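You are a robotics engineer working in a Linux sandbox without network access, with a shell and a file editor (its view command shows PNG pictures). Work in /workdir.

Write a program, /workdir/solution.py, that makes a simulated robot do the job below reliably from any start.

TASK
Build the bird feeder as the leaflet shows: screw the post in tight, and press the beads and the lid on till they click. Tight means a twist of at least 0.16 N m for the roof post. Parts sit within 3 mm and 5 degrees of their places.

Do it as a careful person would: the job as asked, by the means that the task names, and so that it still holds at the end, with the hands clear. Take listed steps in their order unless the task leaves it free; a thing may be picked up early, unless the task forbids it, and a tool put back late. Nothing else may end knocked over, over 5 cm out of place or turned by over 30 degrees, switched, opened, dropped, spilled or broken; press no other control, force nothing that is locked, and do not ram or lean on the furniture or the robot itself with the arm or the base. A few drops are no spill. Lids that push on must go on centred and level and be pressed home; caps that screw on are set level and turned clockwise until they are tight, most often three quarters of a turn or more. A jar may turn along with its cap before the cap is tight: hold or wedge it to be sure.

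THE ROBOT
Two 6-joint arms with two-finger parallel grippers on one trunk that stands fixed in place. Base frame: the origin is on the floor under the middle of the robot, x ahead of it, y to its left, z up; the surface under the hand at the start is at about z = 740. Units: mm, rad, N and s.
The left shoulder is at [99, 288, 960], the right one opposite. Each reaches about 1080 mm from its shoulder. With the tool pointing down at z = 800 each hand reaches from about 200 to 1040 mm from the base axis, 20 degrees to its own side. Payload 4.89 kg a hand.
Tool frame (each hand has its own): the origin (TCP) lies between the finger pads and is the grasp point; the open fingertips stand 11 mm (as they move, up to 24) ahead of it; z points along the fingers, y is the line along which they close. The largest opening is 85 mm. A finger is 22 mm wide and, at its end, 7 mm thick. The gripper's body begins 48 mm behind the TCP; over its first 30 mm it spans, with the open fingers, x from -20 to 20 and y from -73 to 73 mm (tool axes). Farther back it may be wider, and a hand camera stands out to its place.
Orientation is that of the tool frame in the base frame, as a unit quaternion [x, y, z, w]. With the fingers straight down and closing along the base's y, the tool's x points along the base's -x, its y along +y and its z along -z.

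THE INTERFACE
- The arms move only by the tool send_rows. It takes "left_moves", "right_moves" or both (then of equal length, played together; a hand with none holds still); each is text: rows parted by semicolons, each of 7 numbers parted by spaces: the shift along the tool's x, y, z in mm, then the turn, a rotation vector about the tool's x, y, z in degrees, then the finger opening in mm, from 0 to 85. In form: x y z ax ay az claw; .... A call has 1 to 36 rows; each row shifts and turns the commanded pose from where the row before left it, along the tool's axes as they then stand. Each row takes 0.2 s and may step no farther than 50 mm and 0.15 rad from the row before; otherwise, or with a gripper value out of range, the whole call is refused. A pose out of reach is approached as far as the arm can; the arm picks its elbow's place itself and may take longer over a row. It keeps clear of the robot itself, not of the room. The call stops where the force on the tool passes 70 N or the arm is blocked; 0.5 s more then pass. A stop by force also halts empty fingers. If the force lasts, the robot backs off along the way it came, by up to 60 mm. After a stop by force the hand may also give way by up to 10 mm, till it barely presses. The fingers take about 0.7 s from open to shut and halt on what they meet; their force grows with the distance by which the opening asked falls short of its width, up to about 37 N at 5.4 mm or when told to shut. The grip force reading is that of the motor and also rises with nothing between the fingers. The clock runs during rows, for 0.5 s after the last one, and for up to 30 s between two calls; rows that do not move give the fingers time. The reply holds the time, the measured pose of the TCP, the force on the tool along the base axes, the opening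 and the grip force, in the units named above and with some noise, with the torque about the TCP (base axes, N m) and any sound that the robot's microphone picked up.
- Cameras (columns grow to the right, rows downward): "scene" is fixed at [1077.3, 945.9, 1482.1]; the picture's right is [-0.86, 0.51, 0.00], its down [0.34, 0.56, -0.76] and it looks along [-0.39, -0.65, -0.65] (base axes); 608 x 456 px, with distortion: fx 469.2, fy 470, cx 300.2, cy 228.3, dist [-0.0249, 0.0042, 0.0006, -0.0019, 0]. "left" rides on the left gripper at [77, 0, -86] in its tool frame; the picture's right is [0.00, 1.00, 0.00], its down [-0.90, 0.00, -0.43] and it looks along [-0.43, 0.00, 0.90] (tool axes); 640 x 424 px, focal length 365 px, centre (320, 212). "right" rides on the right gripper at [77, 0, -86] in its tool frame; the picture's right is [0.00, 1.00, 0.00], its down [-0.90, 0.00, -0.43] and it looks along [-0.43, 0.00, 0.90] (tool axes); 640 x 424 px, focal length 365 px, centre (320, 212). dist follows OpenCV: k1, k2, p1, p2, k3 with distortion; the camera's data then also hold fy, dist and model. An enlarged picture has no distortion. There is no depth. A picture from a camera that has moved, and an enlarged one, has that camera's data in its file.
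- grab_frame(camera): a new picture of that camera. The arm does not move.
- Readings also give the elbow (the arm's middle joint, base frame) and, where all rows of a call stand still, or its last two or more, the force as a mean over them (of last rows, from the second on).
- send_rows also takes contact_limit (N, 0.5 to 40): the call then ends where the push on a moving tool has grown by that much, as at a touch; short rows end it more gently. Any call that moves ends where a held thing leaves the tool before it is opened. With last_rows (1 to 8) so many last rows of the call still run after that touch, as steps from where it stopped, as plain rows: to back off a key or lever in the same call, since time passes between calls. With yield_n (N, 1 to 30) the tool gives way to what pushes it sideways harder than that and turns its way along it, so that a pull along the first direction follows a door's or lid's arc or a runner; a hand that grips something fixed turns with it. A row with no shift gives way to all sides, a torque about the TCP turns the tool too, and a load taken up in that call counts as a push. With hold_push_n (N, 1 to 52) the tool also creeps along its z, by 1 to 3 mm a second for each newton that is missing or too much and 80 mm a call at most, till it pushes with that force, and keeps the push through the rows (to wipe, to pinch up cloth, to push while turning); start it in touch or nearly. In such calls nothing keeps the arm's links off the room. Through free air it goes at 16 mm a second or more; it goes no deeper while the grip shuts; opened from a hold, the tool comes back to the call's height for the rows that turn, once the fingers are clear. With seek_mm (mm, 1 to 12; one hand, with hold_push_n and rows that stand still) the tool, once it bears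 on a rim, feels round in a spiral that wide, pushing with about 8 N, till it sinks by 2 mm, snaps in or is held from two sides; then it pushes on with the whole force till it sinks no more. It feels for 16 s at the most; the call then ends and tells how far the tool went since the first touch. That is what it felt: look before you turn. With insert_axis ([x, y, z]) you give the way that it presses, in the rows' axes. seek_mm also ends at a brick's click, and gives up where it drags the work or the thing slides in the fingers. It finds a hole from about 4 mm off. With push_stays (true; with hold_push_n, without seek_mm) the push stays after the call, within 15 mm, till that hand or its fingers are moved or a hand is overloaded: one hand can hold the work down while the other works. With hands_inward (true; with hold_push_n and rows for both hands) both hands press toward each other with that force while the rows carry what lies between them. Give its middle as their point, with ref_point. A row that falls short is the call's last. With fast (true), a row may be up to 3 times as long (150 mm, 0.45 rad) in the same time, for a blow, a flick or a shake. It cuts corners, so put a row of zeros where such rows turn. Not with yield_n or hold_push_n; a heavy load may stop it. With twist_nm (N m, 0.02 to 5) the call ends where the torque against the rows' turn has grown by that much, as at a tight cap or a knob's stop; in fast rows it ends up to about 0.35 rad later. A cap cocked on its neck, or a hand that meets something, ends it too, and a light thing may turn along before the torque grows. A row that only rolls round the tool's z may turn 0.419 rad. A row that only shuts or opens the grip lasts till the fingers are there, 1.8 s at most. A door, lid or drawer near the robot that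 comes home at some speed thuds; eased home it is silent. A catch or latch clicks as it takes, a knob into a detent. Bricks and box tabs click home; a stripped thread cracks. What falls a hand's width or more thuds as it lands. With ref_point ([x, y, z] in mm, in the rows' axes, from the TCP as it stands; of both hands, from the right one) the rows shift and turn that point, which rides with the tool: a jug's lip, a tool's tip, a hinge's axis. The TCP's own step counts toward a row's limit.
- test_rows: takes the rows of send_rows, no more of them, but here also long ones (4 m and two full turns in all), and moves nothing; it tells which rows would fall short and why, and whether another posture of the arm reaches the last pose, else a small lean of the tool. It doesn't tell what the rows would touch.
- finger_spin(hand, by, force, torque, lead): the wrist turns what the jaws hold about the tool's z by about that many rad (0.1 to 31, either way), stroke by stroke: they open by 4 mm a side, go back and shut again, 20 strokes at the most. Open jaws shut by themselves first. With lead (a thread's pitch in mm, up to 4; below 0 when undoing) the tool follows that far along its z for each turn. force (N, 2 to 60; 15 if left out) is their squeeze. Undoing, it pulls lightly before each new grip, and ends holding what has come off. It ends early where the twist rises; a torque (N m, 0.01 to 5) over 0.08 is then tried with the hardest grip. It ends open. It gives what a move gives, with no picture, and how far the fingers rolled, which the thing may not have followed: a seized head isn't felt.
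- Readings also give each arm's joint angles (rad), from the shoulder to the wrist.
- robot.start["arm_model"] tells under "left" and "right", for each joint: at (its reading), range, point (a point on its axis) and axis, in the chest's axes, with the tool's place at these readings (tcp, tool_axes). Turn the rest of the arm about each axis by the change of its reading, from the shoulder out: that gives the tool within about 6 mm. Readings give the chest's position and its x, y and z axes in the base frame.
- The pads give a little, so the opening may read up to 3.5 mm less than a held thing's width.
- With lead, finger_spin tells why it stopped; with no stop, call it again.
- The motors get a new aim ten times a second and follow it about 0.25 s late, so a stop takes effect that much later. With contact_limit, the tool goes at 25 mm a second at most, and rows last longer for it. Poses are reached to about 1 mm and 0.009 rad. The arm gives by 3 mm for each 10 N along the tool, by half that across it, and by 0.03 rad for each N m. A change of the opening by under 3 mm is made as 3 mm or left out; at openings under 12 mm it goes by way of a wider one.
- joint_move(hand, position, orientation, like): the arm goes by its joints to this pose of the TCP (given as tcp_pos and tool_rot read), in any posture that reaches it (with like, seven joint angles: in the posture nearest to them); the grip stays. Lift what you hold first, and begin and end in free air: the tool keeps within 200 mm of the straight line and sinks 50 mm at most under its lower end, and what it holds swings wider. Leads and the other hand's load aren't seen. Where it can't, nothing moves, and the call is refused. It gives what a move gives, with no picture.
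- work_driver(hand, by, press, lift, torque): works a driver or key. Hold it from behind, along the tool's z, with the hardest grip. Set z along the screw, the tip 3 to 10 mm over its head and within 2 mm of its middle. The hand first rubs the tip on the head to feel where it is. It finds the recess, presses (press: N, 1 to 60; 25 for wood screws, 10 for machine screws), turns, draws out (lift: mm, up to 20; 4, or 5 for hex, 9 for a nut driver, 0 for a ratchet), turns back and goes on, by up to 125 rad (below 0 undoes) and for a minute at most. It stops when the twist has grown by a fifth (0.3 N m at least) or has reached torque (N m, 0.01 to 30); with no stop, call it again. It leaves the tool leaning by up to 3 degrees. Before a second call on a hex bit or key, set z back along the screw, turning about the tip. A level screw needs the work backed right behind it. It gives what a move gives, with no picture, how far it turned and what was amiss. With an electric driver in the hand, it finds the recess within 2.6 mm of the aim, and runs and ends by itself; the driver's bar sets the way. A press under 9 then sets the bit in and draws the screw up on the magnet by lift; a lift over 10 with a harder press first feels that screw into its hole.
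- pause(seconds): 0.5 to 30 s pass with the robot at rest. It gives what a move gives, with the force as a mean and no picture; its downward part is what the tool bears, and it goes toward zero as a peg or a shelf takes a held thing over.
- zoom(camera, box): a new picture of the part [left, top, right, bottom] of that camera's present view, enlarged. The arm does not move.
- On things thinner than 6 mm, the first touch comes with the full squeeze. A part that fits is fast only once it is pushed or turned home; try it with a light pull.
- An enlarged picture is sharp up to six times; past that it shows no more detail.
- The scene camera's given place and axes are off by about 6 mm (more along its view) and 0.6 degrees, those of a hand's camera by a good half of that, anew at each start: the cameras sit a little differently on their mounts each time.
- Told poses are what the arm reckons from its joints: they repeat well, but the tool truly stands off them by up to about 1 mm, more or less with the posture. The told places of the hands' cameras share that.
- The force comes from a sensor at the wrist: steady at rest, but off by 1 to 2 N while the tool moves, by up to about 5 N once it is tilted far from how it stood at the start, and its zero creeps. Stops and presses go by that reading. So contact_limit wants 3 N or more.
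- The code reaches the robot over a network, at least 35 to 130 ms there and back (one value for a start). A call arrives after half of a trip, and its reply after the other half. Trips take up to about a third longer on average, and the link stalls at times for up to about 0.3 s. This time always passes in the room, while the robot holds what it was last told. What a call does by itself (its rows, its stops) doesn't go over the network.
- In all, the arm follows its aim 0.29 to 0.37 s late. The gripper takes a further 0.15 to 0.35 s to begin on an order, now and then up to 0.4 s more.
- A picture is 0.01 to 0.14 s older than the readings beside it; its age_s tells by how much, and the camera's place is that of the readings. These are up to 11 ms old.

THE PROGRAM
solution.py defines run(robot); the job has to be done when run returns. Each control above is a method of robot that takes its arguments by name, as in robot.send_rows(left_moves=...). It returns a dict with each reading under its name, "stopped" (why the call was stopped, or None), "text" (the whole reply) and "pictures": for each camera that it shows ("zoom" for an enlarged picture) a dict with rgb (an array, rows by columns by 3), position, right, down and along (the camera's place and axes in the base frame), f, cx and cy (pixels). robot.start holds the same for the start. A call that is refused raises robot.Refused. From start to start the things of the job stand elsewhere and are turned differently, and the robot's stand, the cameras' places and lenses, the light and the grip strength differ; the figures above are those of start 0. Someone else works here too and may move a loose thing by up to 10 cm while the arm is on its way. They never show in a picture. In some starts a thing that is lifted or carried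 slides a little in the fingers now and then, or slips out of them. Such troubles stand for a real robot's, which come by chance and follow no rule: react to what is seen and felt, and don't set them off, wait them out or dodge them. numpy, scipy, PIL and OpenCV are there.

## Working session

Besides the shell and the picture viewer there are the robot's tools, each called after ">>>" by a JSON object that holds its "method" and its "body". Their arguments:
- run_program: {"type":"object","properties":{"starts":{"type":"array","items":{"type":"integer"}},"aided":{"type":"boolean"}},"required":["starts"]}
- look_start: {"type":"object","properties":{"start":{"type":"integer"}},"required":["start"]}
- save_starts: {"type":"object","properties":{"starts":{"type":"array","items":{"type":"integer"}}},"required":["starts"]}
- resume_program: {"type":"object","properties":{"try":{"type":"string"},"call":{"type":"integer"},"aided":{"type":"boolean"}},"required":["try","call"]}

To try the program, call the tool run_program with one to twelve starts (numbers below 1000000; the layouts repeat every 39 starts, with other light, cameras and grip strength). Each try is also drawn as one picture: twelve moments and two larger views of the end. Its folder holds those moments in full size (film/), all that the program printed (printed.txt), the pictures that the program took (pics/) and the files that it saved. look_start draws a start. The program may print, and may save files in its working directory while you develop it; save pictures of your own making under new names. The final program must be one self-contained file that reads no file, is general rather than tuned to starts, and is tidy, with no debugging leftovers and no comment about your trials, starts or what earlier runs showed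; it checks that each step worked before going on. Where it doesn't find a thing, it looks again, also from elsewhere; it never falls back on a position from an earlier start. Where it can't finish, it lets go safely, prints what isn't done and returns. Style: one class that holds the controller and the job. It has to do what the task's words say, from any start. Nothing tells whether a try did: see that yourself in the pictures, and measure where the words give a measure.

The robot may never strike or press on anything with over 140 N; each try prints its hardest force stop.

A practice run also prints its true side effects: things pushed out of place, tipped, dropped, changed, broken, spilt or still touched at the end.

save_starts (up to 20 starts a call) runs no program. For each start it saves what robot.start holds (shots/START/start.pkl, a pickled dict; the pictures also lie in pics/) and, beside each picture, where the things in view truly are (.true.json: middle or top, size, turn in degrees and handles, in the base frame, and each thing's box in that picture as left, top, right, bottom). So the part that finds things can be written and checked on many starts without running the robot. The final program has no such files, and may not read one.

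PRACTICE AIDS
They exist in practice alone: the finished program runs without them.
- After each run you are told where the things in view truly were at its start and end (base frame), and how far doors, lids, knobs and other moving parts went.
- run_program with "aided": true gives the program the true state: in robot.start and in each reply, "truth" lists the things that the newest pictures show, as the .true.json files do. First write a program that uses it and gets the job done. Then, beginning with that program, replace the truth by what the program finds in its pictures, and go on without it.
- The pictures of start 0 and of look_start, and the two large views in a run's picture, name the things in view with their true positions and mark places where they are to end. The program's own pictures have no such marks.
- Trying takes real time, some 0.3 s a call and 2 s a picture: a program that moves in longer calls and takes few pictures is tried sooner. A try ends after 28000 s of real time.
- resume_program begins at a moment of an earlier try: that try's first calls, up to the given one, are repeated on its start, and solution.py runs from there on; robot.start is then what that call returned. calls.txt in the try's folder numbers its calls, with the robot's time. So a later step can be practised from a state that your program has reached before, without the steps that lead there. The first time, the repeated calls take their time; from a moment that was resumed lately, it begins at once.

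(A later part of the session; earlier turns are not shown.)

```bash
cd /workdir; ls; wc -l src/*; cat src/p1_geometry.py
```

```text
build.py
dev
dump.py
mont.py
pics
runs
shots
solution.py
src
start0
tmp
      0 src/__pycache__
    378 src/p1_geometry.py
    604 src/p2_vision.py
    495 src/p3_job.py
    578 src/p4_work.py
   2055 total
"""Builds the bird feeder: post, cups, spools, long rails, short rails, beads, lid.

Lengths are in mm. A pose is a 4 x 4 matrix in the base frame. A part's own frame has its
origin in the middle of its underside, z up, and x along its length.
"""
from functools import lru_cache, partial
from itertools import combinations, permutations, product
from types import SimpleNamespace

import cv2
import numpy as np
from scipy.spatial import ConvexHull
from scipy.spatial.transform import Rotation

DEG = np.pi / 180
TABLE = 740.0
MIRROR = {"left": np.array([1.0, 1.0, 1.0]), "right": np.array([1.0, -1.0, 1.0])}

# The left arm; the right one is its mirror image.
ARM_BASE = np.array([60.0, 420.0, 960.0])
UPPER_ARM, FOREARM, WRIST_SIDE, WRIST_LINK, TOOL_LENGTH = 425.0, 392.0, 134.0, 100.0, 242.0
JOINT_LOW = np.array([-2.8, -1.5, 0.3, -1.0, 0.4, -2.95])
JOINT_HIGH = np.array([2.8, 1.85, 2.75, 4.6, 2.75, 2.95])
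PARKING = np.array([340.0, 420.0, 1120.0])
CAMERA = np.array([[0, -0.903, -0.429, 77], [1, 0, 0, 0], [0, -0.429, 0.903, -86], [0, 0, 0, 1]])
PICTURE, FOCAL = np.array([640, 424]), 365.0

# Turned parts: (radius, height) from the foot up, and the corners that show as rings.
PROFILES = {
    "post": ([(0, 0), (16, 0), (16, 8), (10, 16), (9, 30), (12.5, 60), (14, 85), (14, 108),
              (10, 118), (10, 125), (4.7, 125), (4.7, 133), (3, 135), (0, 135)], (10,)),
    "cup": ([(0, 0), (15.5, 0), (17, 1.5), (17, 9), (14, 12), (21, 21), (23.7, 36), (23.7, 41),
             (24, 46), (21.8, 46), (0, 46)], (6, 7, 8, 9)),
    "spool": ([(0, 0), (3.6, 0), (13, 0), (13, 3), (12.2, 5), (12.2, 23), (13, 25), (13, 28),
               (3.6, 28), (0, 28)], (1, 4, 7, 8)),
    "bead": ([(0, 0), (7.3, 0), (9, 2), (11, 8), (11, 14), (9, 19), (5, 22), (0, 22)], (1,)),
    "lid": ([(0, 0), (85, 0), (85, 2.3), (83, 4), (60, 13.5), (35, 20), (12, 23), (12, 28),
             (15, 36), (15, 45), (11, 48), (0, 48)], (6,)),
}
# The tilts in degrees at which a part may lie when it has toppled or leans on something.
RESTS = {"post": (91.3, 84, 99), "cup": (78, 180), "spool": (90,), "bead": (93, 132, 180),
         "long rail": (5, 10, 17, 90, 97), "short rail": (7, 14, 22, 90, 100),
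         "lid": (8, 16, 25, 35, 44)}
BOXES = {"board": (210, 150, 18), "long rail": (202, 18, 12), "short rail": (142, 18, 12)}
TALL = ("post", "lid", "leaflet")
RAIL_HOLES = {"long rail": 85.0, "short rail": 55.0}
DOWELS = [(85.0, 55.0), (-85.0, 55.0), (-85.0, -55.0), (85.0, -55.0)]
POCKETS = [(46.5, 0.0), (-46.5, 0.0)]
BOARD_TOP, DOWEL_TOP, STUD_TOP = 18.0, 80.0, 30.0
DOWEL_AXES = np.array([(*dowel, z) for dowel in DOWELS for z in range(28, 78, 7)])
LEAFLET_WIDTH, LEAFLET_HEIGHT, LEAFLET_SLOPE = 434.0, 266.0, np.tan(30 * DEG)

# The leaflet's steps, each with its parts' places on the board as (x, y, z, heading).
STEPS = {
    "post": [(0, 0, 18, 0)],
    "cup": [(*pocket, 11, 0) for pocket in POCKETS],
    "spool": [(*dowel, 18, 0) for dowel in DOWELS],
    "long rail": [(0, 55, 46, 0), (0, -55, 46, 0)],
    "short rail": [(85, 0, 58, np.pi / 2), (-85, 0, 58, np.pi / 2)],
    "bead": [(*dowel, 70, 0) for dowel in DOWELS],
    "lid": [(0, 0, 143, 0)],
}
# The height over the table at which a part meets its peg or pocket, and how far above its
# final place it stops before it is screwed or pressed home.
ENTRY = {"post": (STUD_TOP, 5), "cup": (BOARD_TOP, 0), "spool": (DOWEL_TOP, 0),
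         "long rail": (DOWEL_TOP, 0), "short rail": (DOWEL_TOP, 0), "bead": (DOWEL_TOP, 1.6),
         "lid": (153, 2)}
# Where the pads take a part: its width there, that height, and the lowest the fingers may go.
HOLDS = {"post": (28, 97, 84), "cup": (48, 41, 28), "spool": (26, 17, 3.5), "bead": (22, 11, 3),
         "long rail": (18, 7, 2.5), "short rail": (18, 7, 2.5), "lid": (30, 40, 25)}
# In degrees: the tool's leans on a standing part, and its slants on one that is to be stood up.
LEANS = (0, 10, -10, 20, -20, 28, 35)
SLANTS = (45, 40, 50, 35, 55, 25)
PLAY = 10       # the fingers open so much wider than a part
HOVER = 55      # the height from which a part is looked at before it is taken
CARRY = 40      # the height at which it is carried where nothing is in the way
TIGHT = 0.26    # N m; the task asks for at least 0.16
LEAD = 0.2      # how far the post sinks for each radian


# ---------------------------------------------------------------- poses and the arm

def frame(x=0.0, y=0.0, z=0.0, rx=0.0, ry=0.0, rz=0.0):
    """The pose with this shift and this rotation vector."""
    pose = np.eye(4)
    pose[:3, :3] = cv2.Rodrigues(np.array([rx, ry, rz], float))[0]
    pose[:3, 3] = x, y, z
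    return pose


def apply(pose, points):
    return points @ pose[:3, :3].T + pose[:3, 3]


def inverse(pose):
    return np.linalg.inv(pose)


def raised(pose, by):
    return frame(z=by) @ pose


def turn_of(pose):
    return Rotation.from_matrix(pose[:3, :3]).as_rotvec()


def distance(a, b):
    """How far apart two poses are on the plan."""
    return np.hypot(*(a[:2, 3] - b[:2, 3]))


def upright(pose):
    return pose[2, 2] > 0.7


def tilt_of(pose):
    return np.arccos(np.clip(pose[2, 2], -1, 1)) / DEG


def on_side(pose):
    return abs(pose[2, 2]) < 0.7


def unit(vectors):
    return vectors / (np.linalg.norm(vectors, axis=-1, keepdims=True) + 1e-12)


def pointing(place, yaw=0.0, lean=0.0):
    """A tool that points down and faces along yaw, its fingers leaning forward by lean."""
    return frame(*place, rz=yaw) @ frame(ry=np.pi - lean)


def between(start, end, count):
    """Poses along the straight line after start and up to end."""
    shift, turn = end[:3, 3] - start[:3, 3], turn_of(inverse(start) @ end)
    return [frame(*shift * k) @ start @ frame(0, 0, 0, *turn * k)
            for k in np.arange(1, count + 1) / count]


def strides(start, end, step):
    """How many rows it takes from start to end, at so many mm a row."""
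    change = inverse(start) @ end
    return max(np.linalg.norm(change[:3, 3]) / step, np.linalg.norm(turn_of(change)) / 0.13)


def straight(start, end, step):
    return between(start, end, int(strides(start, end, step)) + 1)


def halved(poses):
    """The poses with those half way between them."""
    return poses[:1] + [pose for pair in zip(poses, poses[1:]) for pose in between(*pair, 2)]


def joints_for(hand, tool):
    """The joint angles for a tool pose, or None where it is out of easy reach."""
    x, z, place = (tool[:3, i] * MIRROR[hand] for i in (0, 2, 3))
    wrist = place - TOOL_LENGTH * z - ARM_BASE
    radius = np.hypot(wrist[0], wrist[1])
    if radius < 1.3 * WRIST_SIDE:
        return None
    heading = np.arctan2(wrist[1], wrist[0]) + np.arcsin(WRIST_SIDE / radius)
    ahead = np.array([np.cos(heading), np.sin(heading), 0.0])
    pitch = np.arctan2(z @ ahead, -z[2])
    link = ahead * np.cos(pitch) + [0, 0, np.sin(pitch)]
    end = wrist - WRIST_LINK * link
    out, up = end @ ahead, end[2]
    bend = (out**2 + up**2 - UPPER_ARM**2 - FOREARM**2) / (2 * UPPER_ARM * FOREARM)
    if abs(bend) > 1:
        return None
    elbow = np.arccos(bend)
    shoulder = np.arctan2(out, up) - np.arctan2(FOREARM * np.sin(elbow), UPPER_ARM + FOREARM * bend)
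    swing = np.arccos(np.clip(z[0] * ahead[1] - z[1] * ahead[0], -1, 1))
    roll = np.arctan2(np.linalg.det([z, link, x]), -link @ x)
    joints = np.array([-heading, shoulder, elbow, shoulder + elbow + pitch, swing, roll])
    in_range = np.all((joints > JOINT_LOW) & (joints < JOINT_HIGH))
    return joints if in_range and not folded(hand, joints) else None


def arm_at(hand, joints):
    """The tool pose at these joint angles, and points along the forearm and the wrist."""
    heading, shoulder, elbow, wrist, swing, roll = joints * [-1, 1, 1, 1, 1, 1]
    ahead = np.array([np.cos(heading), np.sin(heading), 0.0])
    side, up = np.array([-ahead[1], ahead[0], 0.0]), np.array([0.0, 0.0, 1.0])
    slope, pitch = shoulder + elbow, wrist - shoulder - elbow
    middle = ARM_BASE + UPPER_ARM * (np.sin(shoulder) * ahead + np.cos(shoulder) * up)
    end = middle + FOREARM * (np.sin(slope) * ahead + np.cos(slope) * up)
    link = np.cos(pitch) * ahead + np.sin(pitch) * up
    centre = end - WRIST_SIDE * side + WRIST_LINK * link
    z = np.sin(swing) * (np.sin(pitch) * ahead - np.cos(pitch) * up) - np.cos(swing) * side
    x = np.sin(roll) * np.cross(z, link) - np.cos(roll) * link
    x, z, place = np.array([x, z, centre + TOOL_LENGTH * z]) * MIRROR[hand]
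    tool = np.eye(4)
    tool[:3] = np.column_stack([x, np.cross(z, x), z, place])
    spine = [(middle + end) / 2, (middle + 3 * end) / 4, end, end - WRIST_SIDE / 2 * side,
             end - WRIST_SIDE * side, centre]
    return tool, np.array(spine) * MIRROR[hand]


def folded(hand, joints):
    """Whether the open gripper or its camera comes close to the forearm. The arm would then
    swing into another posture, whatever stands in its way."""
    (tool, spine), corners = arm_at(hand, joints), np.vstack(pieces("gripper", 85))
    offsets, back = apply(tool, corners) - spine[2], unit(spine[0] - spine[2])
    aside = np.linalg.norm(offsets - np.maximum(offsets @ back, 0)[:, None] * back, axis=1)
    return (aside < np.where(corners[:, 0] > 60, 55, 80)).any()


def by_joints(hand, start, end):
    """Poses after start and up to end on the way along which all joints turn evenly."""
    first, last = joints_for(hand, start), joints_for(hand, end)
    count = int(strides(start, end, 40)) + 1
    while True:
        poses = [arm_at(hand, joints)[0] for joints in np.linspace(first, last, count + 1)]
        worst = max(strides(*pair, 45) for pair in zip(poses, poses[1:]))
        if worst <= 1:
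            return poses[1:]
        count = int(count * worst) + 1


def within_reach(hand, tool, inward):
    """The pose drawn toward the arm's base by inward mm, or by as many more as it takes."""
    toward = unit((ARM_BASE * MIRROR[hand] - tool[:3, 3]) * [1, 1, 0])
    for by in range(inward, inward + 300, 20):
        if joints_for(hand, frame(*toward * by) @ tool) is not None:
            return frame(*toward * by) @ tool
    return None


# ---------------------------------------------------------------- shapes

def block(xs, ys, zs):
    return np.array(list(product(xs, ys, zs)), float)


def turned(profile, x=0.0, y=0.0, sides=12):
    angles = np.arange(sides) * 2 * np.pi / sides
    return np.array([(x + r * np.cos(a), y + r * np.sin(a), z) for r, z in profile for a in angles])


def fingertip(opening):
    """How far the fingertips stand ahead of the TCP."""
    return np.sqrt(57.15**2 - (opening / 2 - 5.1) ** 2) - 32.85


@lru_cache(None)
def pieces(kind, opening=0):
    """A thing, or the gripper at some opening, as the corners of convex pieces."""
    if kind == "gripper":
        half, tip = opening / 2, fingertip(opening)
        pad = [(half, tip), (half + 7, tip), (half + 14, tip - 38), (half, tip - 38)]
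        links = [(half, tip - 38), (half + 14, tip - 32), (half + 32, tip - 48),
                 (62 + opening / 8, -62), (62 + opening / 8, -90), (8, -90)]
        fingers = [np.array([(x, side * y, z) for y, z in shape for x in (-width, width)])
                   for shape, width in ((pad, 11), (links, 20)) for side in (1, -1)]
        return fingers + [block((-20, 20), (-38, 38), (-100, -48)),
                          block((-52, -30), (-14, 14), (-122, -87)),
                          block((64, 102), (-22, 22), (-118, -78)),
                          turned([(40, -200), (40, -100)])]
    if kind == "leaflet":
        back, half = LEAFLET_HEIGHT * LEAFLET_SLOPE, LEAFLET_WIDTH / 2
        return [np.array([(x, y, z) for y in (-half, half)
                          for x, z in ((0, 0), (back, LEAFLET_HEIGHT), (back + 20, 0))])]
    if kind in BOXES:
        length, width, height = BOXES[kind]
        found = [block((-length / 2, length / 2), (-width / 2, width / 2), (0, height))]
        if kind == "board":
            found += [turned([(3.2, BOARD_TOP), (3.2, DOWEL_TOP)], *dowel, 6) for dowel in DOWELS]
        return found
    profile = PROFILES[kind][0]
    cuts = {"post": (1, 4, 9, 12), "lid": (1, 6, 10)}.get(kind, (1, len(profile) - 2))
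    return [turned(profile[a:b + 1], sides=24 if kind == "lid" else 12)
            for a, b in zip(cuts, cuts[1:])]


def height_of(kind):
    return BOXES[kind][2] if kind in BOXES else PROFILES[kind][0][-1][1]


def middle_of(kind, pose):
    return apply(pose, np.array([0, 0, height_of(kind) / 2]))


def size_of(kind):
    return np.ptp(np.vstack(pieces(kind)), axis=0).max()


def headroom(kind):
    """How high over its peg or pocket a part is brought. A rail may hang down at one end."""
    return 30 if kind in BOXES else 12


def lowest(kind, pose):
    """How high over the table a thing's lowest point is."""
    return apply(pose, np.vstack(pieces(kind)))[:, 2].min() - TABLE


def resting(kind, spot, tilt=0.0, heading=0.0, level=0.0):
    """A part with its middle over spot and its top tilted towards heading, lying on a level.
    From 90 degrees on, a rail stands on its long edge."""
    on_edge = 90 * (kind in BOXES and tilt >= 90)
    turn = frame(ry=(tilt - on_edge) * DEG) @ frame(rx=on_edge * DEG)
    pose = frame(*spot[:2], rz=heading) @ turn @ frame(z=-height_of(kind) / 2)
    return raised(pose, level - lowest(kind, pose))


def faces(corners):
    """The outward planes (normal, offset) round a convex piece."""
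    return np.unique(ConvexHull(corners).equations.round(5), axis=0)


@lru_cache(None)
def hulls(kind, opening=0):
    return [faces(piece) for piece in pieces(kind, opening)]


@lru_cache(None)
def skin(kind, opening=0):
    """Points spread over the surface of a thing or of the gripper."""
    found = []
    for piece in pieces(kind, opening):
        points = [piece]
        for triangle in piece[ConvexHull(piece).simplices]:
            n = int(np.ptp(triangle, axis=0).max() / 6) + 1
            points.append([np.array([i, j, n - i - j]) @ triangle / n
                           for i in range(n + 1) for j in range(n + 1 - i)])
        points = np.vstack(points)
        cell = np.clip(np.ptp(piece, axis=0).max() / 7, 5, 12)
        found.append(points[np.unique(np.floor(points / cell), axis=0, return_index=True)[1]])
    return np.vstack(found)


def obstacle(corners):
    return corners.min(0), corners.max(0), faces(corners)


@lru_cache(None)
def rest_of_robot(hand):
    """What a hand has to keep clear of: the arms' plate, its mast, and the other arm, parked."""
    return [obstacle(block(*extent) * MIRROR[hand])
            for extent in (((-80, 195), (-560, 560), (0, 815)), ((-100, 10), (-50, 50), (0, 1500)),
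                           ((-220, 410), (-560, -310), (1090, 1450)))]


@lru_cache(None)
def gripper_as_obstacles(opening):
    return [obstacle(piece) for piece in pieces("gripper", opening)]


def columns(kind, pose):
    """A thing's pieces drawn down to the table: what is clear of them may rise straight up."""
    placed = [apply(pose, piece) for piece in pieces(kind)]
    return [obstacle(np.vstack([top, top * [1, 1, 0] + [0, 0, TABLE - 50]])) for top in placed]


def gaps(points, obstacles, within):
    """The distances from the points to those obstacles that come within so many mm of them."""
    low, high = points.min(0) - within, points.max(0) + within
    found = [within]
    for first, last, planes in obstacles:
        if (first < high).all() and (last > low).all():
            near = points[((points > first - within) & (points < last + within)).all(1)]
            if len(near):
                found.append(min((near @ planes[:, :3].T + planes[:, 3]).max(1).min(), within))
    return np.array(found)


def shaded(points, eye, solids, margin):
    """Which of the points lie behind one of the convex solids, grown by margin."""
    hidden = np.zeros(len(points), bool)
    for planes in solids:
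        at_eye = planes[:, :3] @ eye + planes[:, 3] - margin
        change = (points - eye) @ planes[:, :3].T + 1e-9
        crossing = -at_eye / change
        enters = np.where(change < 0, crossing, 0).max(1)
        leaves = np.where(change > 0, crossing, 1).min(1)
        hidden |= np.maximum(enters, 0) < np.minimum(leaves, 1)
    return hiddenwc: src/__pycache__: Is a directory
```

```bash
cd /workdir; cat src/p2_vision.py
```

```text
# ---------------------------------------------------------------- pictures

# Hue (degrees) and saturation of each part, once the table has been balanced to grey.
COLOURS = {"post": (-20, 13, 0.4, 1), "bead": (39, 68, 0.4, 1), "board": (14, 39, 0.14, 0.7),
           "spool": (14, 42, 0.12, 0.7), "cup": (20, 48, 0.15, 0.7), "lid": (180, 215, 0.1, 0.65),
           "short rail": (210, 240, 0.25, 1), "long rail": (-60, 300, 0, 0.2),
           "thread": (160, 195, 0.35, 1)}
# The colour by which a part shows however it lies, and the other parts that have it too.
MARKS = {"cup": ("short rail", "short rail", "lid"), "spool": ("thread",),
         "short rail": ("short rail", "cup", "lid"), "long rail": ("long rail", "cup", "lid")}
# The least score (see judge) at which a thing counts as seen.
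GOOD_FIT = {"board": 0.42, "post": 0.4, "cup": 0.32, "spool": 0.36, "long rail": 0.46,
            "short rail": 0.42, "bead": 0.36, "lid": 0.4}


def white_balance(rgb):
    """The colour of the pale surfaces in a picture."""
    pixels = cv2.blur(rgb, (5, 5)).reshape(-1, 3) + 1.0
    bright = pixels.max(1)
    pale = pixels[(pixels.min(1) > 0.75 * bright) & (bright > 80) & (bright < 245)]
    return np.median(pale / pale.mean(1, keepdims=True), 0) if len(pale) > 500 else np.ones(3)


def make_view(picture, tool, opening, white, mount):
    """A picture with its camera's pose and what the searches below need of it."""
    told = np.eye(4)
    axes = np.column_stack([picture["right"], picture["down"], picture["along"]])
    told[:3] = np.column_stack([Rotation.from_matrix(axes).as_matrix(), picture["position"]])
    rgb = cv2.GaussianBlur((picture["rgb"] / white).astype(np.float32), (0, 0), 0.8)
    hue, saturation, _ = cv2.split(cv2.cvtColor(rgb / 255, cv2.COLOR_RGB2HSV))
    view = SimpleNamespace(rgb=rgb, hue=(hue + 60) % 360 - 60, saturation=saturation, slopes={},
                           told=told, told_focal=picture["f"], tool=tool, opening=int(opening),
                           centre=np.array([picture["cx"], picture["cy"]]) - 0.5)
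    return remount(view, mount)


def remount(view, mount):
    """The view with its camera's shift, turn and focal length corrected."""
    camera = view.told @ frame(*mount[:6])
    return SimpleNamespace(**{**vars(view), "camera": camera, "eye": camera[:3, 3],
                              "focal": view.told_focal * (1 + mount[6])})


def imagined_view(tool, opening):
    """What the hand's camera would take in from this tool pose."""
    camera = tool @ CAMERA
    return SimpleNamespace(camera=camera, eye=camera[:3, 3], focal=FOCAL, centre=PICTURE / 2,
                           tool=tool, opening=int(opening))


def project(view, points):
    local = (points - view.eye) @ view.camera[:3, :3]
    return view.centre + view.focal * local[..., :2] / np.maximum(local[..., 2:], 1)


def sight(view, pixels):
    flat = (np.asarray(pixels, float) - view.centre) / view.focal
    return np.concatenate([flat, np.ones_like(flat[..., :1])], -1) @ view.camera[:3, :3].T


def on_level(view, pixels, height):
    """Where the pixels lie if they show something this high over the table."""
    rays = sight(view, pixels)
    return view.eye + rays * (TABLE + height - view.eye[2]) / np.minimum(rays[..., 2:], -0.05)


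def pixel_size(view, point):
    return max((point - view.eye) @ view.camera[:3, 2], 20) / view.focal


def sample(image, pixels):
    grid = pixels.astype(np.float32)
    return cv2.remap(image, grid[..., 0], grid[..., 1], cv2.INTER_LINEAR,
                     borderMode=cv2.BORDER_REPLICATE)


def visible(view, points, others):
    """Which points are in the picture and behind neither the fingers nor the other things."""
    pixels = project(view, points)
    seen = ((pixels > 4) & (pixels < PICTURE - 5)).all(1)
    solids = [(view.tool, hulls("gripper", view.opening)[:5])]
    for pose, planes in solids + [(other.pose, hulls(other.kind)) for other in others]:
        if seen.any():
            back = inverse(pose)
            seen[seen] = ~shaded(apply(back, points[seen]), apply(back, view.eye), planes, 1.5)
    return seen


def behind(thing, point, eye):
    """Whether a point lies in a thing or, as seen from eye, behind it."""
    back = inverse(thing.pose)
    solids = hulls(thing.kind)[:1 if thing.kind == "board" else None]
    return shaded(apply(back, point[None]), apply(back, eye), solids, 3)[0]


def among(thing, things):
    return any(thing is other for other in things)


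def coloured(view, kind):
    first, last, least, most = COLOURS[kind]
    return ((view.hue >= first) & (view.hue <= last) & (view.saturation >= least)
            & (view.saturation <= most) & (view.rgb.max(2) > 30))


# ---------------------------------------------------------------- outlines and how they fit

def ring(x, y, z, radius, count):
    angles = np.arange(count) * 2 * np.pi / count
    out = np.column_stack([np.cos(angles), np.sin(angles), 0 * angles])
    return np.hstack([[x, y, z] + radius * out, np.cross([0, 0, 1], out)])


def edge(start, end, count):
    start, end = np.array(start, float), np.array(end, float)
    points = start + np.outer((np.arange(count) + 0.5) / count, end - start)
    return np.hstack([points, np.tile(unit(end - start), (count, 1))])


def turned_outline(profile, rings, eye):
    """The rings and the silhouette of a turned shape as seen from eye."""
    profile = np.array(profile, float)
    steps = np.diff(profile, axis=0)
    normals = unit(steps[:, ::-1] * [1, -1])
    spacing = np.sqrt(profile.max()) / 3
    lines = []
    for i, (radius, z) in enumerate(profile[1:-1], 1):
        circle = ring(0, 0, z, radius, int(np.clip(2 * np.pi * radius / spacing, 12, 90)))
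        towards = (eye - circle[:, :3])
        local = np.column_stack([(towards[:, :2] * circle[:, :2]).sum(1) / radius, towards[:, 2]])
        below, above = local @ normals[i - 1] > 0, local @ normals[i] > 0
        lines.append(circle[below | above if i in rings else below ^ above])
    reach, bearing = np.hypot(*eye[:2]) + 1e-6, np.arctan2(eye[1], eye[0])
    for start, step, normal in zip(profile, steps, normals):
        level = normal[0] * start[0] - normal[1] * (eye[2] - start[1])
        if abs(level) < abs(normal[0]) * reach:
            for angle in bearing + np.array([1, -1]) * np.arccos(level / (normal[0] * reach)):
                ends = [(r * np.cos(angle), r * np.sin(angle), z) for r, z in (start, start + step)]
                lines.append(edge(*ends, int(np.hypot(*step) / spacing) + 1))
    lines = np.vstack(lines)
    rays = lines[:, None, :3] + unit(eye - lines[:, None, :3]) * np.geomspace(1, 150, 40)[:, None]
    body = np.interp(rays[..., 2], profile[:, 1], profile[:, 0], 0, 0)
    return lines[~(np.hypot(rays[..., 0], rays[..., 1]) < body - 0.15).any(1)]


def outline(kind, eye):
    """Points and directions, a row each, along the edges that a thing shows from eye."""
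    if kind in PROFILES:
        return turned_outline(*PROFILES[kind], eye)
    if kind == "leaflet":
        sheet = pieces(kind)[0][[0, 1, 4, 3]]
        return np.vstack([edge(sheet[i], sheet[(i + 1) % 4], 40) for i in range(4)])
    length, width, height = BOXES[kind]
    half, middle = np.array(BOXES[kind]) / 2, np.array([0, 0, height / 2])
    facing = np.sign(eye - middle) * (np.abs(eye - middle) > half)
    lines = []
    for first, second in combinations(block((-1, 1), (-1, 1), (-1, 1)), 2):
        if (first != second).sum() == 1 and ((first == second) & (first == facing)).any():
            count = int(np.clip(np.abs(first - second) @ half / 1.5, 0, 28))
            lines.append(edge(middle + first * half, middle + second * half, count))
    if kind != "board":
        lines += [ring(x * RAIL_HOLES[kind], 0, height * (facing[2] > 0), 4, 20)
                  for x in (1, -1) if facing[2]]
        return np.vstack(lines)
    lines += [ring(*pocket, height, 18, 24) for pocket in POCKETS]
    for dowel in DOWELS:
        side = unit(np.cross([0, 0, 1], eye - [*dowel, 0])) * 3
        lines += [edge([*dowel, low] + s, [*dowel, high] + s, 6) for s in (side, -side)
                  for low, high in ((height + 3, DOWEL_TOP - 10), (DOWEL_TOP - 8, DOWEL_TOP - 2))]
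        lines.append(ring(*dowel, DOWEL_TOP, 1.8, 12))
    return np.vstack(lines)


def lines_in(view, kind, pose, others):
    """The part of a thing's outline that the view shows, and how large a share that is.
    The board's outline includes what is fitted to it."""
    lines = outline(kind, apply(inverse(pose), view.eye))
    riders = [other for other in others if kind == "board" and other.seat is not None]
    others = [other for other in others if not among(other, riders)]
    riders = [SimpleNamespace(kind=rider.kind, seat=rider.seat, pose=pose @ rider.seat)
              for rider in riders]
    seen = visible(view, apply(pose, lines[:, :3]), others + riders)
    for rider in riders:
        more = outline(rider.kind, apply(inverse(rider.pose), view.eye))
        more = more[::len(more) // 40 + 1]
        rest = others + [other for other in riders if other is not rider]
        seen = np.r_[seen, visible(view, apply(rider.pose, more[:, :3]), rest)]
        more = np.hstack([apply(rider.seat, more[:, :3]), more[:, 3:] @ rider.seat[:3, :3].T])
        lines = np.vstack([lines, more])
    return lines[seen], seen.mean()


def trace(view, lines, poses):
    """The pixels of the lines and their normals in the picture, for one pose or many."""
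    turns, shifts = np.swapaxes(poses[..., :3, :3], -1, -2), poses[..., None, :3, 3]
    pixels = project(view, lines[:, :3] @ turns + shifts)
    along = unit(project(view, (lines[:, :3] + 0.1 * lines[:, 3:]) @ turns + shifts) - pixels)
    return pixels, along[..., ::-1] * [1, -1]


def support(view, lines, poses, blur=1.0):
    """For each pose, how well (0 to 1) the picture's edges run along the lines."""
    if blur not in view.slopes:
        smooth = cv2.GaussianBlur(np.log(view.rgb + 15), (0, 0), 0.7 * blur)
        gx, gy = (cv2.Sobel(smooth, -1, *order, scale=blur / 8) for order in ((1, 0), (0, 1)))
        view.slopes[blur] = np.dstack([(g * h).sum(2) for g, h in ((gx, gx), (gx, gy), (gy, gy))])
    pixels, normals = trace(view, lines, poses)
    xx, xy, yy = np.moveaxis(sample(view.slopes[blur], pixels), -1, 0)
    nx, ny = np.moveaxis(normals, -1, 0)
    across = np.maximum(xx * nx * nx + 2 * xy * nx * ny + yy * ny * ny, 0)
    along = np.sqrt(np.maximum(xx + yy - across, 0))
    strength = np.maximum(np.sqrt(across) - 2 * along, 0)
    return (strength / (strength + along + 0.02)).mean(-1)


def nearest_edges(view, lines, pose, reach):
    """The strongest edge across each line, within reach pixels."""
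    pixels, normals = trace(view, lines, pose)
    steps = np.arange(-reach - 1, reach + 1.1, 0.5)
    probes = pixels[:, None] + steps[:, None] * normals[:, None]
    sideways = normals[:, None, ::-1] * [1, -1]
    profile = sum(sample(view.rgb, probes + k * sideways) for k in (-1, 0, 1)) / 3
    slope, steps = np.linalg.norm(profile[:, 2:] - profile[:, :-2], axis=2), steps[1:-1]
    best = (slope * (1 - 0.5 * (steps / reach) ** 2))[:, 1:-1].argmax(1) + 1
    before, peak, after = (slope[np.arange(len(best)), best + k] for k in (-1, 0, 1))
    offset = steps[best] + 0.25 * (before - after) / np.minimum(before - 2 * peak + after, -1e-6)
    good = (peak >= before) & (peak >= after) & (peak > 4)
    return lines[good, :3], (pixels + offset[:, None] * normals)[good], normals[good]


def shifted(pose, pivot, change):
    """The pose after a shift and a turn that are given in the pivot's frame."""
    return pivot @ frame(*change) @ inverse(pivot) @ pose


def sweep(views, kind, pose, pivot, spread, others, branches=1):
    """The best pose on ever finer grids that start out as wide as spread. Of the first grid,
    so many of the best poses are followed up."""
    shown = [(view, lines_in(view, kind, pose, others)[0]) for view in views]
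    shown = [(view, lines[::len(lines) // 150 + 1]) for view, lines in shown if len(lines) >= 12]
    if not shown:
        return pose
    ends = np.array([shifted(pose, pivot, change) for change in np.diag(spread)])
    shifts = np.hstack([trace(*pair, ends)[0] - trace(*pair, pose)[0] for pair in shown])
    width, step = np.percentile(np.linalg.norm(shifts, axis=2), 80, axis=1), 1.0
    while np.prod(2 * np.round(width / step) + 1) > 800 * branches:
        step *= 1.2
    counts = np.round(width / step).astype(int)
    cells = np.array(list(product(*(range(-n, n + 1) for n in counts))))
    grid = cells / np.maximum(counts, 1)
    changes = np.tile(np.eye(4), (len(grid), 1, 1))
    changes[:, :3, 3] = (grid * spread)[:, :3]
    changes[:, :3, :3] = Rotation.from_rotvec((grid * spread)[:, 3:]).as_matrix()
    poses = pivot @ changes @ inverse(pivot) @ pose
    scores = sum(support(*pair, poses, float(np.round(step))) for pair in shown)
    scores *= 1 - 0.04 * (grid**2).sum(1)
    if step < 1.5:
        return poses[scores.argmax()]
    found, finer = [], spread * np.minimum(1.5 * step / (width + 1e-9), 1)
    for _ in range(branches):
        best = scores.argmax()
        scores[np.abs(cells - cells[best]).max(1) < 3] = 0
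        found.append(sweep(views, kind, poses[best], pivot, finer, others))
    if branches == 1:
        return found[0]
    return max(found, key=lambda place: judge(views[0], kind, place, others)[1])


def refine(views, kind, pose, pivot, doubt, others, reaches=(3, 2), mount=None):
    """Fits a thing's outline to the views. doubt gives the freedom of each of the pose's six
    numbers and, with mount, that of the camera's seven too. Returns both."""
    doubt = np.array(doubt, float)
    free = np.flatnonzero(doubt)

    def unpack(values):
        change = np.zeros(len(doubt))
        change[free] = values * doubt[free]
        moved = views if mount is None else [remount(view, mount + change[6:]) for view in views]
        return shifted(pose, pivot, change[:6]), moved, change[6:]

    def misses(values):
        place, moved, _ = unpack(values)
        return np.concatenate([((project(view, apply(place, points)) - pixels) * normals).sum(1)
                               for view, (points, pixels, normals) in zip(moved, edges)])

    values = np.zeros(len(free))
    for reach in reaches:
        place, moved, _ = unpack(values)
        shown = [lines_in(view, kind, place, others)[0] for view in moved]
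        edges = [nearest_edges(view, lines, place, reach) if len(lines) else
                 (np.zeros((0, 3)), np.zeros((0, 2)), np.zeros((0, 2)))
                 for view, lines in zip(moved, shown)]
        for _ in range(5):
            miss = misses(values)
            slopes = np.column_stack([misses(values + nudge) - miss
                                      for nudge in 1e-4 * np.eye(len(free))]) / 1e-4
            weighted = slopes.T * 0.3 / (1 + (4 * miss / reach) ** 2)
            values = values - np.linalg.solve(weighted @ slopes + np.eye(len(free)),
< truncated lines 301-334 >
... 0, 0, 0, turn]), pivot,
                      np.array([slack, slack, 0, 0, 0, swivel]), others)
        pivot = frame(*middle_of(kind, place))
        found.append(refine([view], kind, place, pivot, [4, 4, 0, 0, 0, swivel], others)[0])
    return max(found, key=lambda place: judge(view, kind, place, others)[1])


def locate_held(view, kind, pose, grip):
    """The pose of a held part that may have slid between the fingers or swung round the grip.
    One picture tells little of depth, so that changes only where the part is seen to have slid."""
    along = apply(inverse(grip), view.eye)
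    pivot = grip @ frame(ry=np.arctan2(along[0], along[2]))
    swing = 0.05 * (kind != "bead")
    tilt, reaches = (0.03, (10, 6, 3, 2)) if kind == "post" else (0.005, (5, 3, 2))
    doubt = np.array([2, 0.5, 2, tilt, swing, tilt])
    starts = [sweep([view], kind, pose, pivot, np.array([slide, 1.5, deep, 0, turn, 0]), [], tries)
              for slide, deep, turn, tries in ((1.5, 0, 0, 1), (9, 0, 0, 2), (9, 9, 4 * swing, 3))]
    fits = [refine([view], kind, start, pivot, doubt * [1, 1, deep, 1, 1, 1], [], reaches)[0]
            for start, deep in zip(starts[:1] + starts, (0, 1, 1, 1))]
    slid = abs(apply(inverse(pivot) @ fits[0] @ inverse(pose), grip[:3, 3])[0]) > 0.9
    scores = np.array([judge(view, kind, fit, [])[1] for fit in fits])
    best = np.argmax(scores + [-0.1 if slid else 0.2, 0.06, 0.03, 0])
    return fits[best] if scores[best] > GOOD_FIT[kind] else None


# ---------------------------------------------------------------- finding things

def patches(view, kind, height, least):
    """The patches of a part's colour, as (middle, heading, length, width, border) at a height."""
    mask = cv2.morphologyEx(coloured(view, kind).astype(np.uint8), cv2.MORPH_OPEN,
                            np.ones((7, 7) if kind == "board" else (3, 3)))
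    for contour in cv2.findContours(mask, cv2.RETR_LIST, cv2.CHAIN_APPROX_NONE)[0]:
        border = on_level(view, contour[:, 0], height)[:, :2].astype(np.float32)
        if cv2.contourArea(border) > least and cv2.contourArea(contour, True) < 0:
            middle, size, angle = cv2.minAreaRect(border)
            heading = (angle + 90 * (size[1] > size[0])) * DEG
            yield np.array(middle), heading, max(size), min(size), border


def peaks(image, size, least):
    rows, cols = np.nonzero((image > least) & (image >= cv2.dilate(image, np.ones((size, size)))))
    order = np.argsort(-image[rows, cols])[:80]
    return np.column_stack([cols, rows])[order]


def guesses(view):
    """Rough (kind, poses, slack) of what in a view looks like a part on the table."""
    def flat(middle, heading=0.0):
        return frame(middle[0], middle[1], TABLE, rz=heading)

    for middle, heading, length, width, _ in patches(view, "board", 18, 14000):
        if length < 290 and width < 220:
            yield "board", [flat(middle, heading + turn) for turn in (0, np.pi / 2)], 35
    for middle, _, length, _, _ in patches(view, "lid", 10, 5000):
        if length < 210:
            yield "lid", [flat(middle)], 45
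    for middle, heading, length, _, border in patches(view, "post", 14, 600):
        if length < 400:
            foot = border[np.linalg.norm(border - view.eye[:2], axis=1).argmin()]
            standing = flat(foot + 16 * unit(middle - foot))
            yield "post", [standing, resting("post", middle, RESTS["post"][0], heading)], 15
    for middle, heading, length, width, _ in patches(view, "short rail", 10, 1200):
        if length < 165 and width < 40:
            along = np.array([np.cos(heading), np.sin(heading)]) * (142 - length) / 2
            yield "short rail", [flat(middle + k * along, heading) for k in (1, -1)], 7
    for middle, _, length, width, _ in patches(view, "bead", 11, 130):
        if length < 48 and width < 32:
            yield "bead", [flat(middle)], 5
    scale = pixel_size(view, on_level(view, view.centre, 20))
    grey = np.log(view.rgb.max(2) + 15)
    size = int(8 / scale) * 2 + 1
    dark = cv2.morphologyEx(grey, cv2.MORPH_BLACKHAT, np.ones((size, size)))
    seeds = cv2.GaussianBlur(np.minimum(dark, 0.4) * coloured(view, "cup"), (0, 0), 11 / scale)
    for pixel in peaks(seeds, 2 * size + 1, 0.07)[:8]:
        yield "cup", [flat(on_level(view, pixel, 44))], 10
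    spots = peaks(cv2.GaussianBlur(dark, (0, 0), 2 / scale), size, 0.25)
    holes = []
    for pixel in spots:
        for kind, height in (("spool", 28), ("long rail", 12)):
            place = on_level(view, pixel, height)
            around = project(view, ring(*place, 7.5, 12)[:, :3])[None]
            if ((sample(grey, around) > grey[pixel[1], pixel[0]] + 0.2).mean() > 0.9
                    and sample(coloured(view, kind).astype(np.float32), around).mean() > 0.55):
                if kind == "spool":
                    yield kind, [flat(place)], 4
                else:
                    holes.append(place)
    for a, b in combinations(holes, 2):
        if abs(np.linalg.norm(b - a) - 2 * RAIL_HOLES["long rail"]) < 8:
            yield "long rail", [flat((a + b) / 2, np.arctan2(*(b - a)[1::-1]))], 3


def silhouette(view, solids, margin):
    """The pixels of the convex solids, each given by its corners, and so many more round them."""
    mask = np.zeros(PICTURE[::-1], np.uint8)
    for corners in solids:
        hull = cv2.convexHull(np.clip(project(view, corners), -5000, 5000).astype(np.int32))
        cv2.fillConvexPoly(mask, hull, 1)
    return cv2.dilate(mask, np.ones((2 * int(margin) + 1,) * 2)) > 0


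def strays(view, kind, others):
    """The pixels that have a part's colour and belong to none of the other things."""
    colour, *alike = MARKS.get(kind, (kind,))
    scale = pixel_size(view, on_level(view, view.centre, 20))
    mask = coloured(view, colour)
    if kind == "long rail":
        grey = view.rgb.mean(2)
        weights, field = (mask * grey**4).astype(np.float32), (int(100 / scale),) * 2
        mask &= grey * cv2.blur(weights, field) > 1.06 * cv2.blur(weights * grey, field)
    solids = [apply(view.tool, piece) for piece in pieces("gripper", view.opening)[:5]]
    solids += [apply(other.pose, piece) for other in others for piece in pieces(other.kind)
               if other.kind in (kind, "leaflet", *alike)]
    return mask & ~silhouette(view, solids, 3 / scale + 1)


def clues(view, kind, others):
    """Points that may belong to a part of this kind, however it lies."""
    mask = strays(view, kind, others).astype(np.uint8)
    thin = int(5 / pixel_size(view, on_level(view, view.centre, 20))) * (kind != "cup")
    mask = cv2.morphologyEx(mask, cv2.MORPH_OPEN, np.ones((thin + 1, thin + 1)))
    mask = cv2.morphologyEx(mask, cv2.MORPH_CLOSE, np.ones((7, 7)))
    _, _, stats, centres = cv2.connectedComponentsWithStats(mask)
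    points = on_level(view, centres[1:], 20)
    least = 30 if kind == "cup" else 5 * size_of(kind) / (1 + (size_of(kind) < 30))
    return [point for point, area in zip(points, stats[1:, cv2.CC_STAT_AREA])
            if area * pixel_size(view, point) ** 2 > least]


def rough_poses(views, kind, point, levels, others):
    """The poses in which a part may lie near point on one of the levels."""
    size, rays = size_of(kind), []
    for view in views:
        near = [clue for clue in clues(view, kind, others)
                if np.linalg.norm(np.cross(clue - point, unit(clue - view.eye))) < 25 + size / 3]
        nearest = min(near or [point], key=lambda clue: np.linalg.norm(clue - point))
        rays.append((view, project(view, nearest)))
    for level, tilt in product(levels, (0, *RESTS[kind])):
        reversible = tilt % 90 == 0 and kind != "post"
        count = 1 if tilt % 180 == 0 and kind in PROFILES else 9 if reversible else 18
        for heading in np.arange(count) * 20 * DEG:
            height = middle_of(kind, resting(kind, point, tilt, heading, level))[2] - TABLE
            spot = np.mean([on_level(*ray, height) for ray in rays], axis=0)
            pose = resting(kind, spot, tilt, heading, level)
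            slack = min(size / 2, 30)
            yield sweep(views, kind, pose, frame(*middle_of(kind, pose)),
                        np.array([slack, slack, 0, 0, 0, 0.17 * (count > 1)]), others)


def identify(views, kind, poses, others):
    """(score, pose) of the best fit to the views that one of the rough poses leads to."""
    def rate(pose):
        shares, scores = np.array([judge(view, kind, pose, others, 0) for view in views]).T
        return shares @ scores / max(shares.sum(), 0.4 * len(views))

    fits = []
    for pose in sorted(poses, key=rate)[-10:]:
        free = 0.1 * (abs(pose[2, 2]) < 0.999)
        turning = kind in BOXES or free > 0
        lengthwise = pose[:3, 0 if kind in BOXES else 2]
        for slide in ((size_of(kind) / 4, 0), (6, 6)):
            pivot = frame(*middle_of(kind, pose), rz=np.arctan2(lengthwise[1], lengthwise[0]))
            pose = sweep(views, kind, pose, pivot, np.array([*slide, 0, 0, 0, 0]), others)
            doubt = [3, 3, 25 * free, free * (kind in BOXES), free, 0.1 * turning]
            pose = refine(views, kind, pose, pivot, doubt, others, (10, 6, 3, 2))[0]
            fits.append((rate(pose) - 0.2 * free, raised(pose, max(-lowest(kind, pose), 0))))
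    return max(fits, key=lambda fit: fit[0])


def landmarks(view):
    """The rays to a view's SIFT features, and their descriptors."""
    grey = cv2.equalizeHist(np.clip(view.rgb.mean(2), 0, 255).astype(np.uint8))
    points, descriptors = cv2.SIFT_create(1500, contrastThreshold=0.02).detectAndCompute(grey, None)
    return unit(sight(view, np.array([point.pt for point in points]).reshape(-1, 2))), descriptors


def triangulate(first, second):
    """The points in space that two views both show."""
    (rays, marks), (other_rays, other_marks) = first.landmarks, second.landmarks
    base = second.eye - first.eye
    if min(len(rays), len(other_rays)) < 2 or np.linalg.norm(base) < 50:
        return np.zeros((0, 3))
    pairs = [(best.queryIdx, best.trainIdx)
             for best, next_best in cv2.BFMatcher().knnMatch(marks, other_marks, 2)
             if best.distance < 0.8 * next_best.distance]
    i, j = np.array(pairs, int).reshape(-1, 2).T
    normals = np.cross(rays[i], other_rays[j])
    sines = np.linalg.norm(normals, axis=1) + 1e-9
    lengths = (np.cross(base, other_rays[j]) * normals).sum(1) / sines**2
    good = (sines > 0.12) & (np.abs(normals @ base) / sines < 6) & (lengths > 150)
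    return (first.eye + lengths[:, None] * rays[i])[good]


def fit_leaflet(cloud, views):
    """The leaflet's pose from points in space, and the share of its width that they cover."""
    height = cloud[:, 2] - TABLE
    cloud = cloud[(height > 30) & (height < LEAFLET_HEIGHT)]
    setback = (cloud[:, 2] - TABLE) * LEAFLET_SLOPE
    best = np.zeros(len(cloud), bool), 0.0, 0.0
    for heading in np.arange(0, 360) * DEG if len(cloud) else ():
        depth = cloud[:, :2] @ [np.cos(heading), np.sin(heading)] - setback
        ordered = np.sort(depth)
        start = ordered[(np.searchsorted(ordered, ordered + 10) - np.arange(len(depth))).argmax()]
        on_sheet = (depth >= start) & (depth < start + 10)
        if on_sheet.sum() > best[0].sum():
            best = on_sheet, heading, start + 5
    on_sheet, heading, depth = best
    if on_sheet.sum() < 25 or np.std(cloud[on_sheet, 2]) < 20:
        return None, 0.0
    left, right = np.percentile(cloud[on_sheet, :2] @ [-np.sin(heading), np.cos(heading)], [2, 98])
    pose = frame(rz=heading) @ frame(depth, (left + right) / 2, TABLE)
    slack = max(LEAFLET_WIDTH - (right - left), 30) / 2
    poses = np.array([pose @ frame(y=y) for y in np.arange(-slack, slack, 2)])
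    shown = [(view, lines_in(view, "leaflet", pose, [])[0]) for view in views]
    scores = sum((support(view, lines, poses, 3.0) * len(lines) for view, lines in shown
                  if len(lines)), np.zeros(len(poses)))
    return poses[scores.argmax()], (right - left) / LEAFLET_WIDTH


# ---------------------------------------------------------------- grasps

def grasps(kind, leans):
    """(cost, tool pose in the part's frame) of the ways to hold a part, the handiest first."""
    width, height, floor = HOLDS[kind]
    offsets = {"long rail": (0, 25, -25, 42, -42, 55, -55), "short rail": (0, 18, -18, 32, -32),
               "post": (0,)}
    found = []
    for lean, offset in product(np.array(leans) * DEG, offsets.get(kind, (0, 5, -5))):
        depth = (height - floor - 11 * abs(np.sin(lean))) / np.cos(lean)
        hold = pointing((offset, 0, height), 0, lean) @ frame(z=max(depth, -2) - fingertip(width))
        found.append((2 * lean**2 + abs(lean) + abs(offset) / (80 if kind in BOXES else 3), hold))
    return sorted(found, key=lambda grasp: grasp[0])


def side_grasps(kind, slants):
    """The same for a turned part that is to lie on its side before or after. The tool slants
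    this far from the part's axis, either way round."""
    width, length = HOLDS[kind][0], height_of(kind)
    height = {"post": HOLDS["post"][1], "cup": 30}.get(kind, length / 2)
    found = []
    for slant, side in product(np.array(slants) * DEG, (1, -1)):
        sine, cosine, spare = np.sin(slant), abs(np.cos(slant)), 1 + 1.5 * abs(np.cos(2 * slant))
        standing = height if slant < np.pi / 2 else length - height
        depth = min((min(width / 2, 22) - spare - 11 * cosine) / sine,
                    (standing - spare - 11 * sine) / max(cosine, 0.01) if cosine > 0.55 else 20)
        if depth > 2:
            hold = pointing((0, 0, height), 0, side * slant) @ frame(z=depth - fingertip(width))
            found.append((abs(slant - slants[0] * DEG) + 0.5 * (side < 0), hold))
    return sorted(found, key=lambda grasp: grasp[0])


def pinches(kind, tilt):
    """The same for a toppled part that lies at this tilt and is only to be moved: from above,
    and askew, leaning or off its middle where there is little room."""
    width, length, found = HOLDS[kind][0], height_of(kind), []
    middle = frame(z=length / 2, ry=-tilt * DEG)
    turns = range(0, 360, 90 if length < width + 5 else 180)
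    skews = [skew for skew in (0, 15, -15, 30, -30) if abs(skew) * length < 700]
    for turn, skew, lean, offset in product(turns, skews, (0, 20, -20), (0, 4, -4, 7, -7)):
        if lean * offset >= 0:
            depth = min(width / 2 - 3, 14) * (1 - abs(offset) / 24 - abs(lean) / 50)
            hold = (middle @ pointing((0, 0, 0), (turn + skew) * DEG, lean * DEG)
                    @ frame(x=offset, z=depth - fingertip(width)))
            found.append((3 + abs(skew) / 10 + abs(lean) / 20 + abs(offset) / 4, hold))
    return sorted(found, key=lambda grasp: grasp[0])


def like_poses(kind, pose):
    """The poses that look the same as this one and leave the fingers' line level."""
    count = 24 if kind in PROFILES and not on_side(pose) else 2
    return [pose @ frame(rz=2 * np.pi * k / count) for k in range(count)]
```

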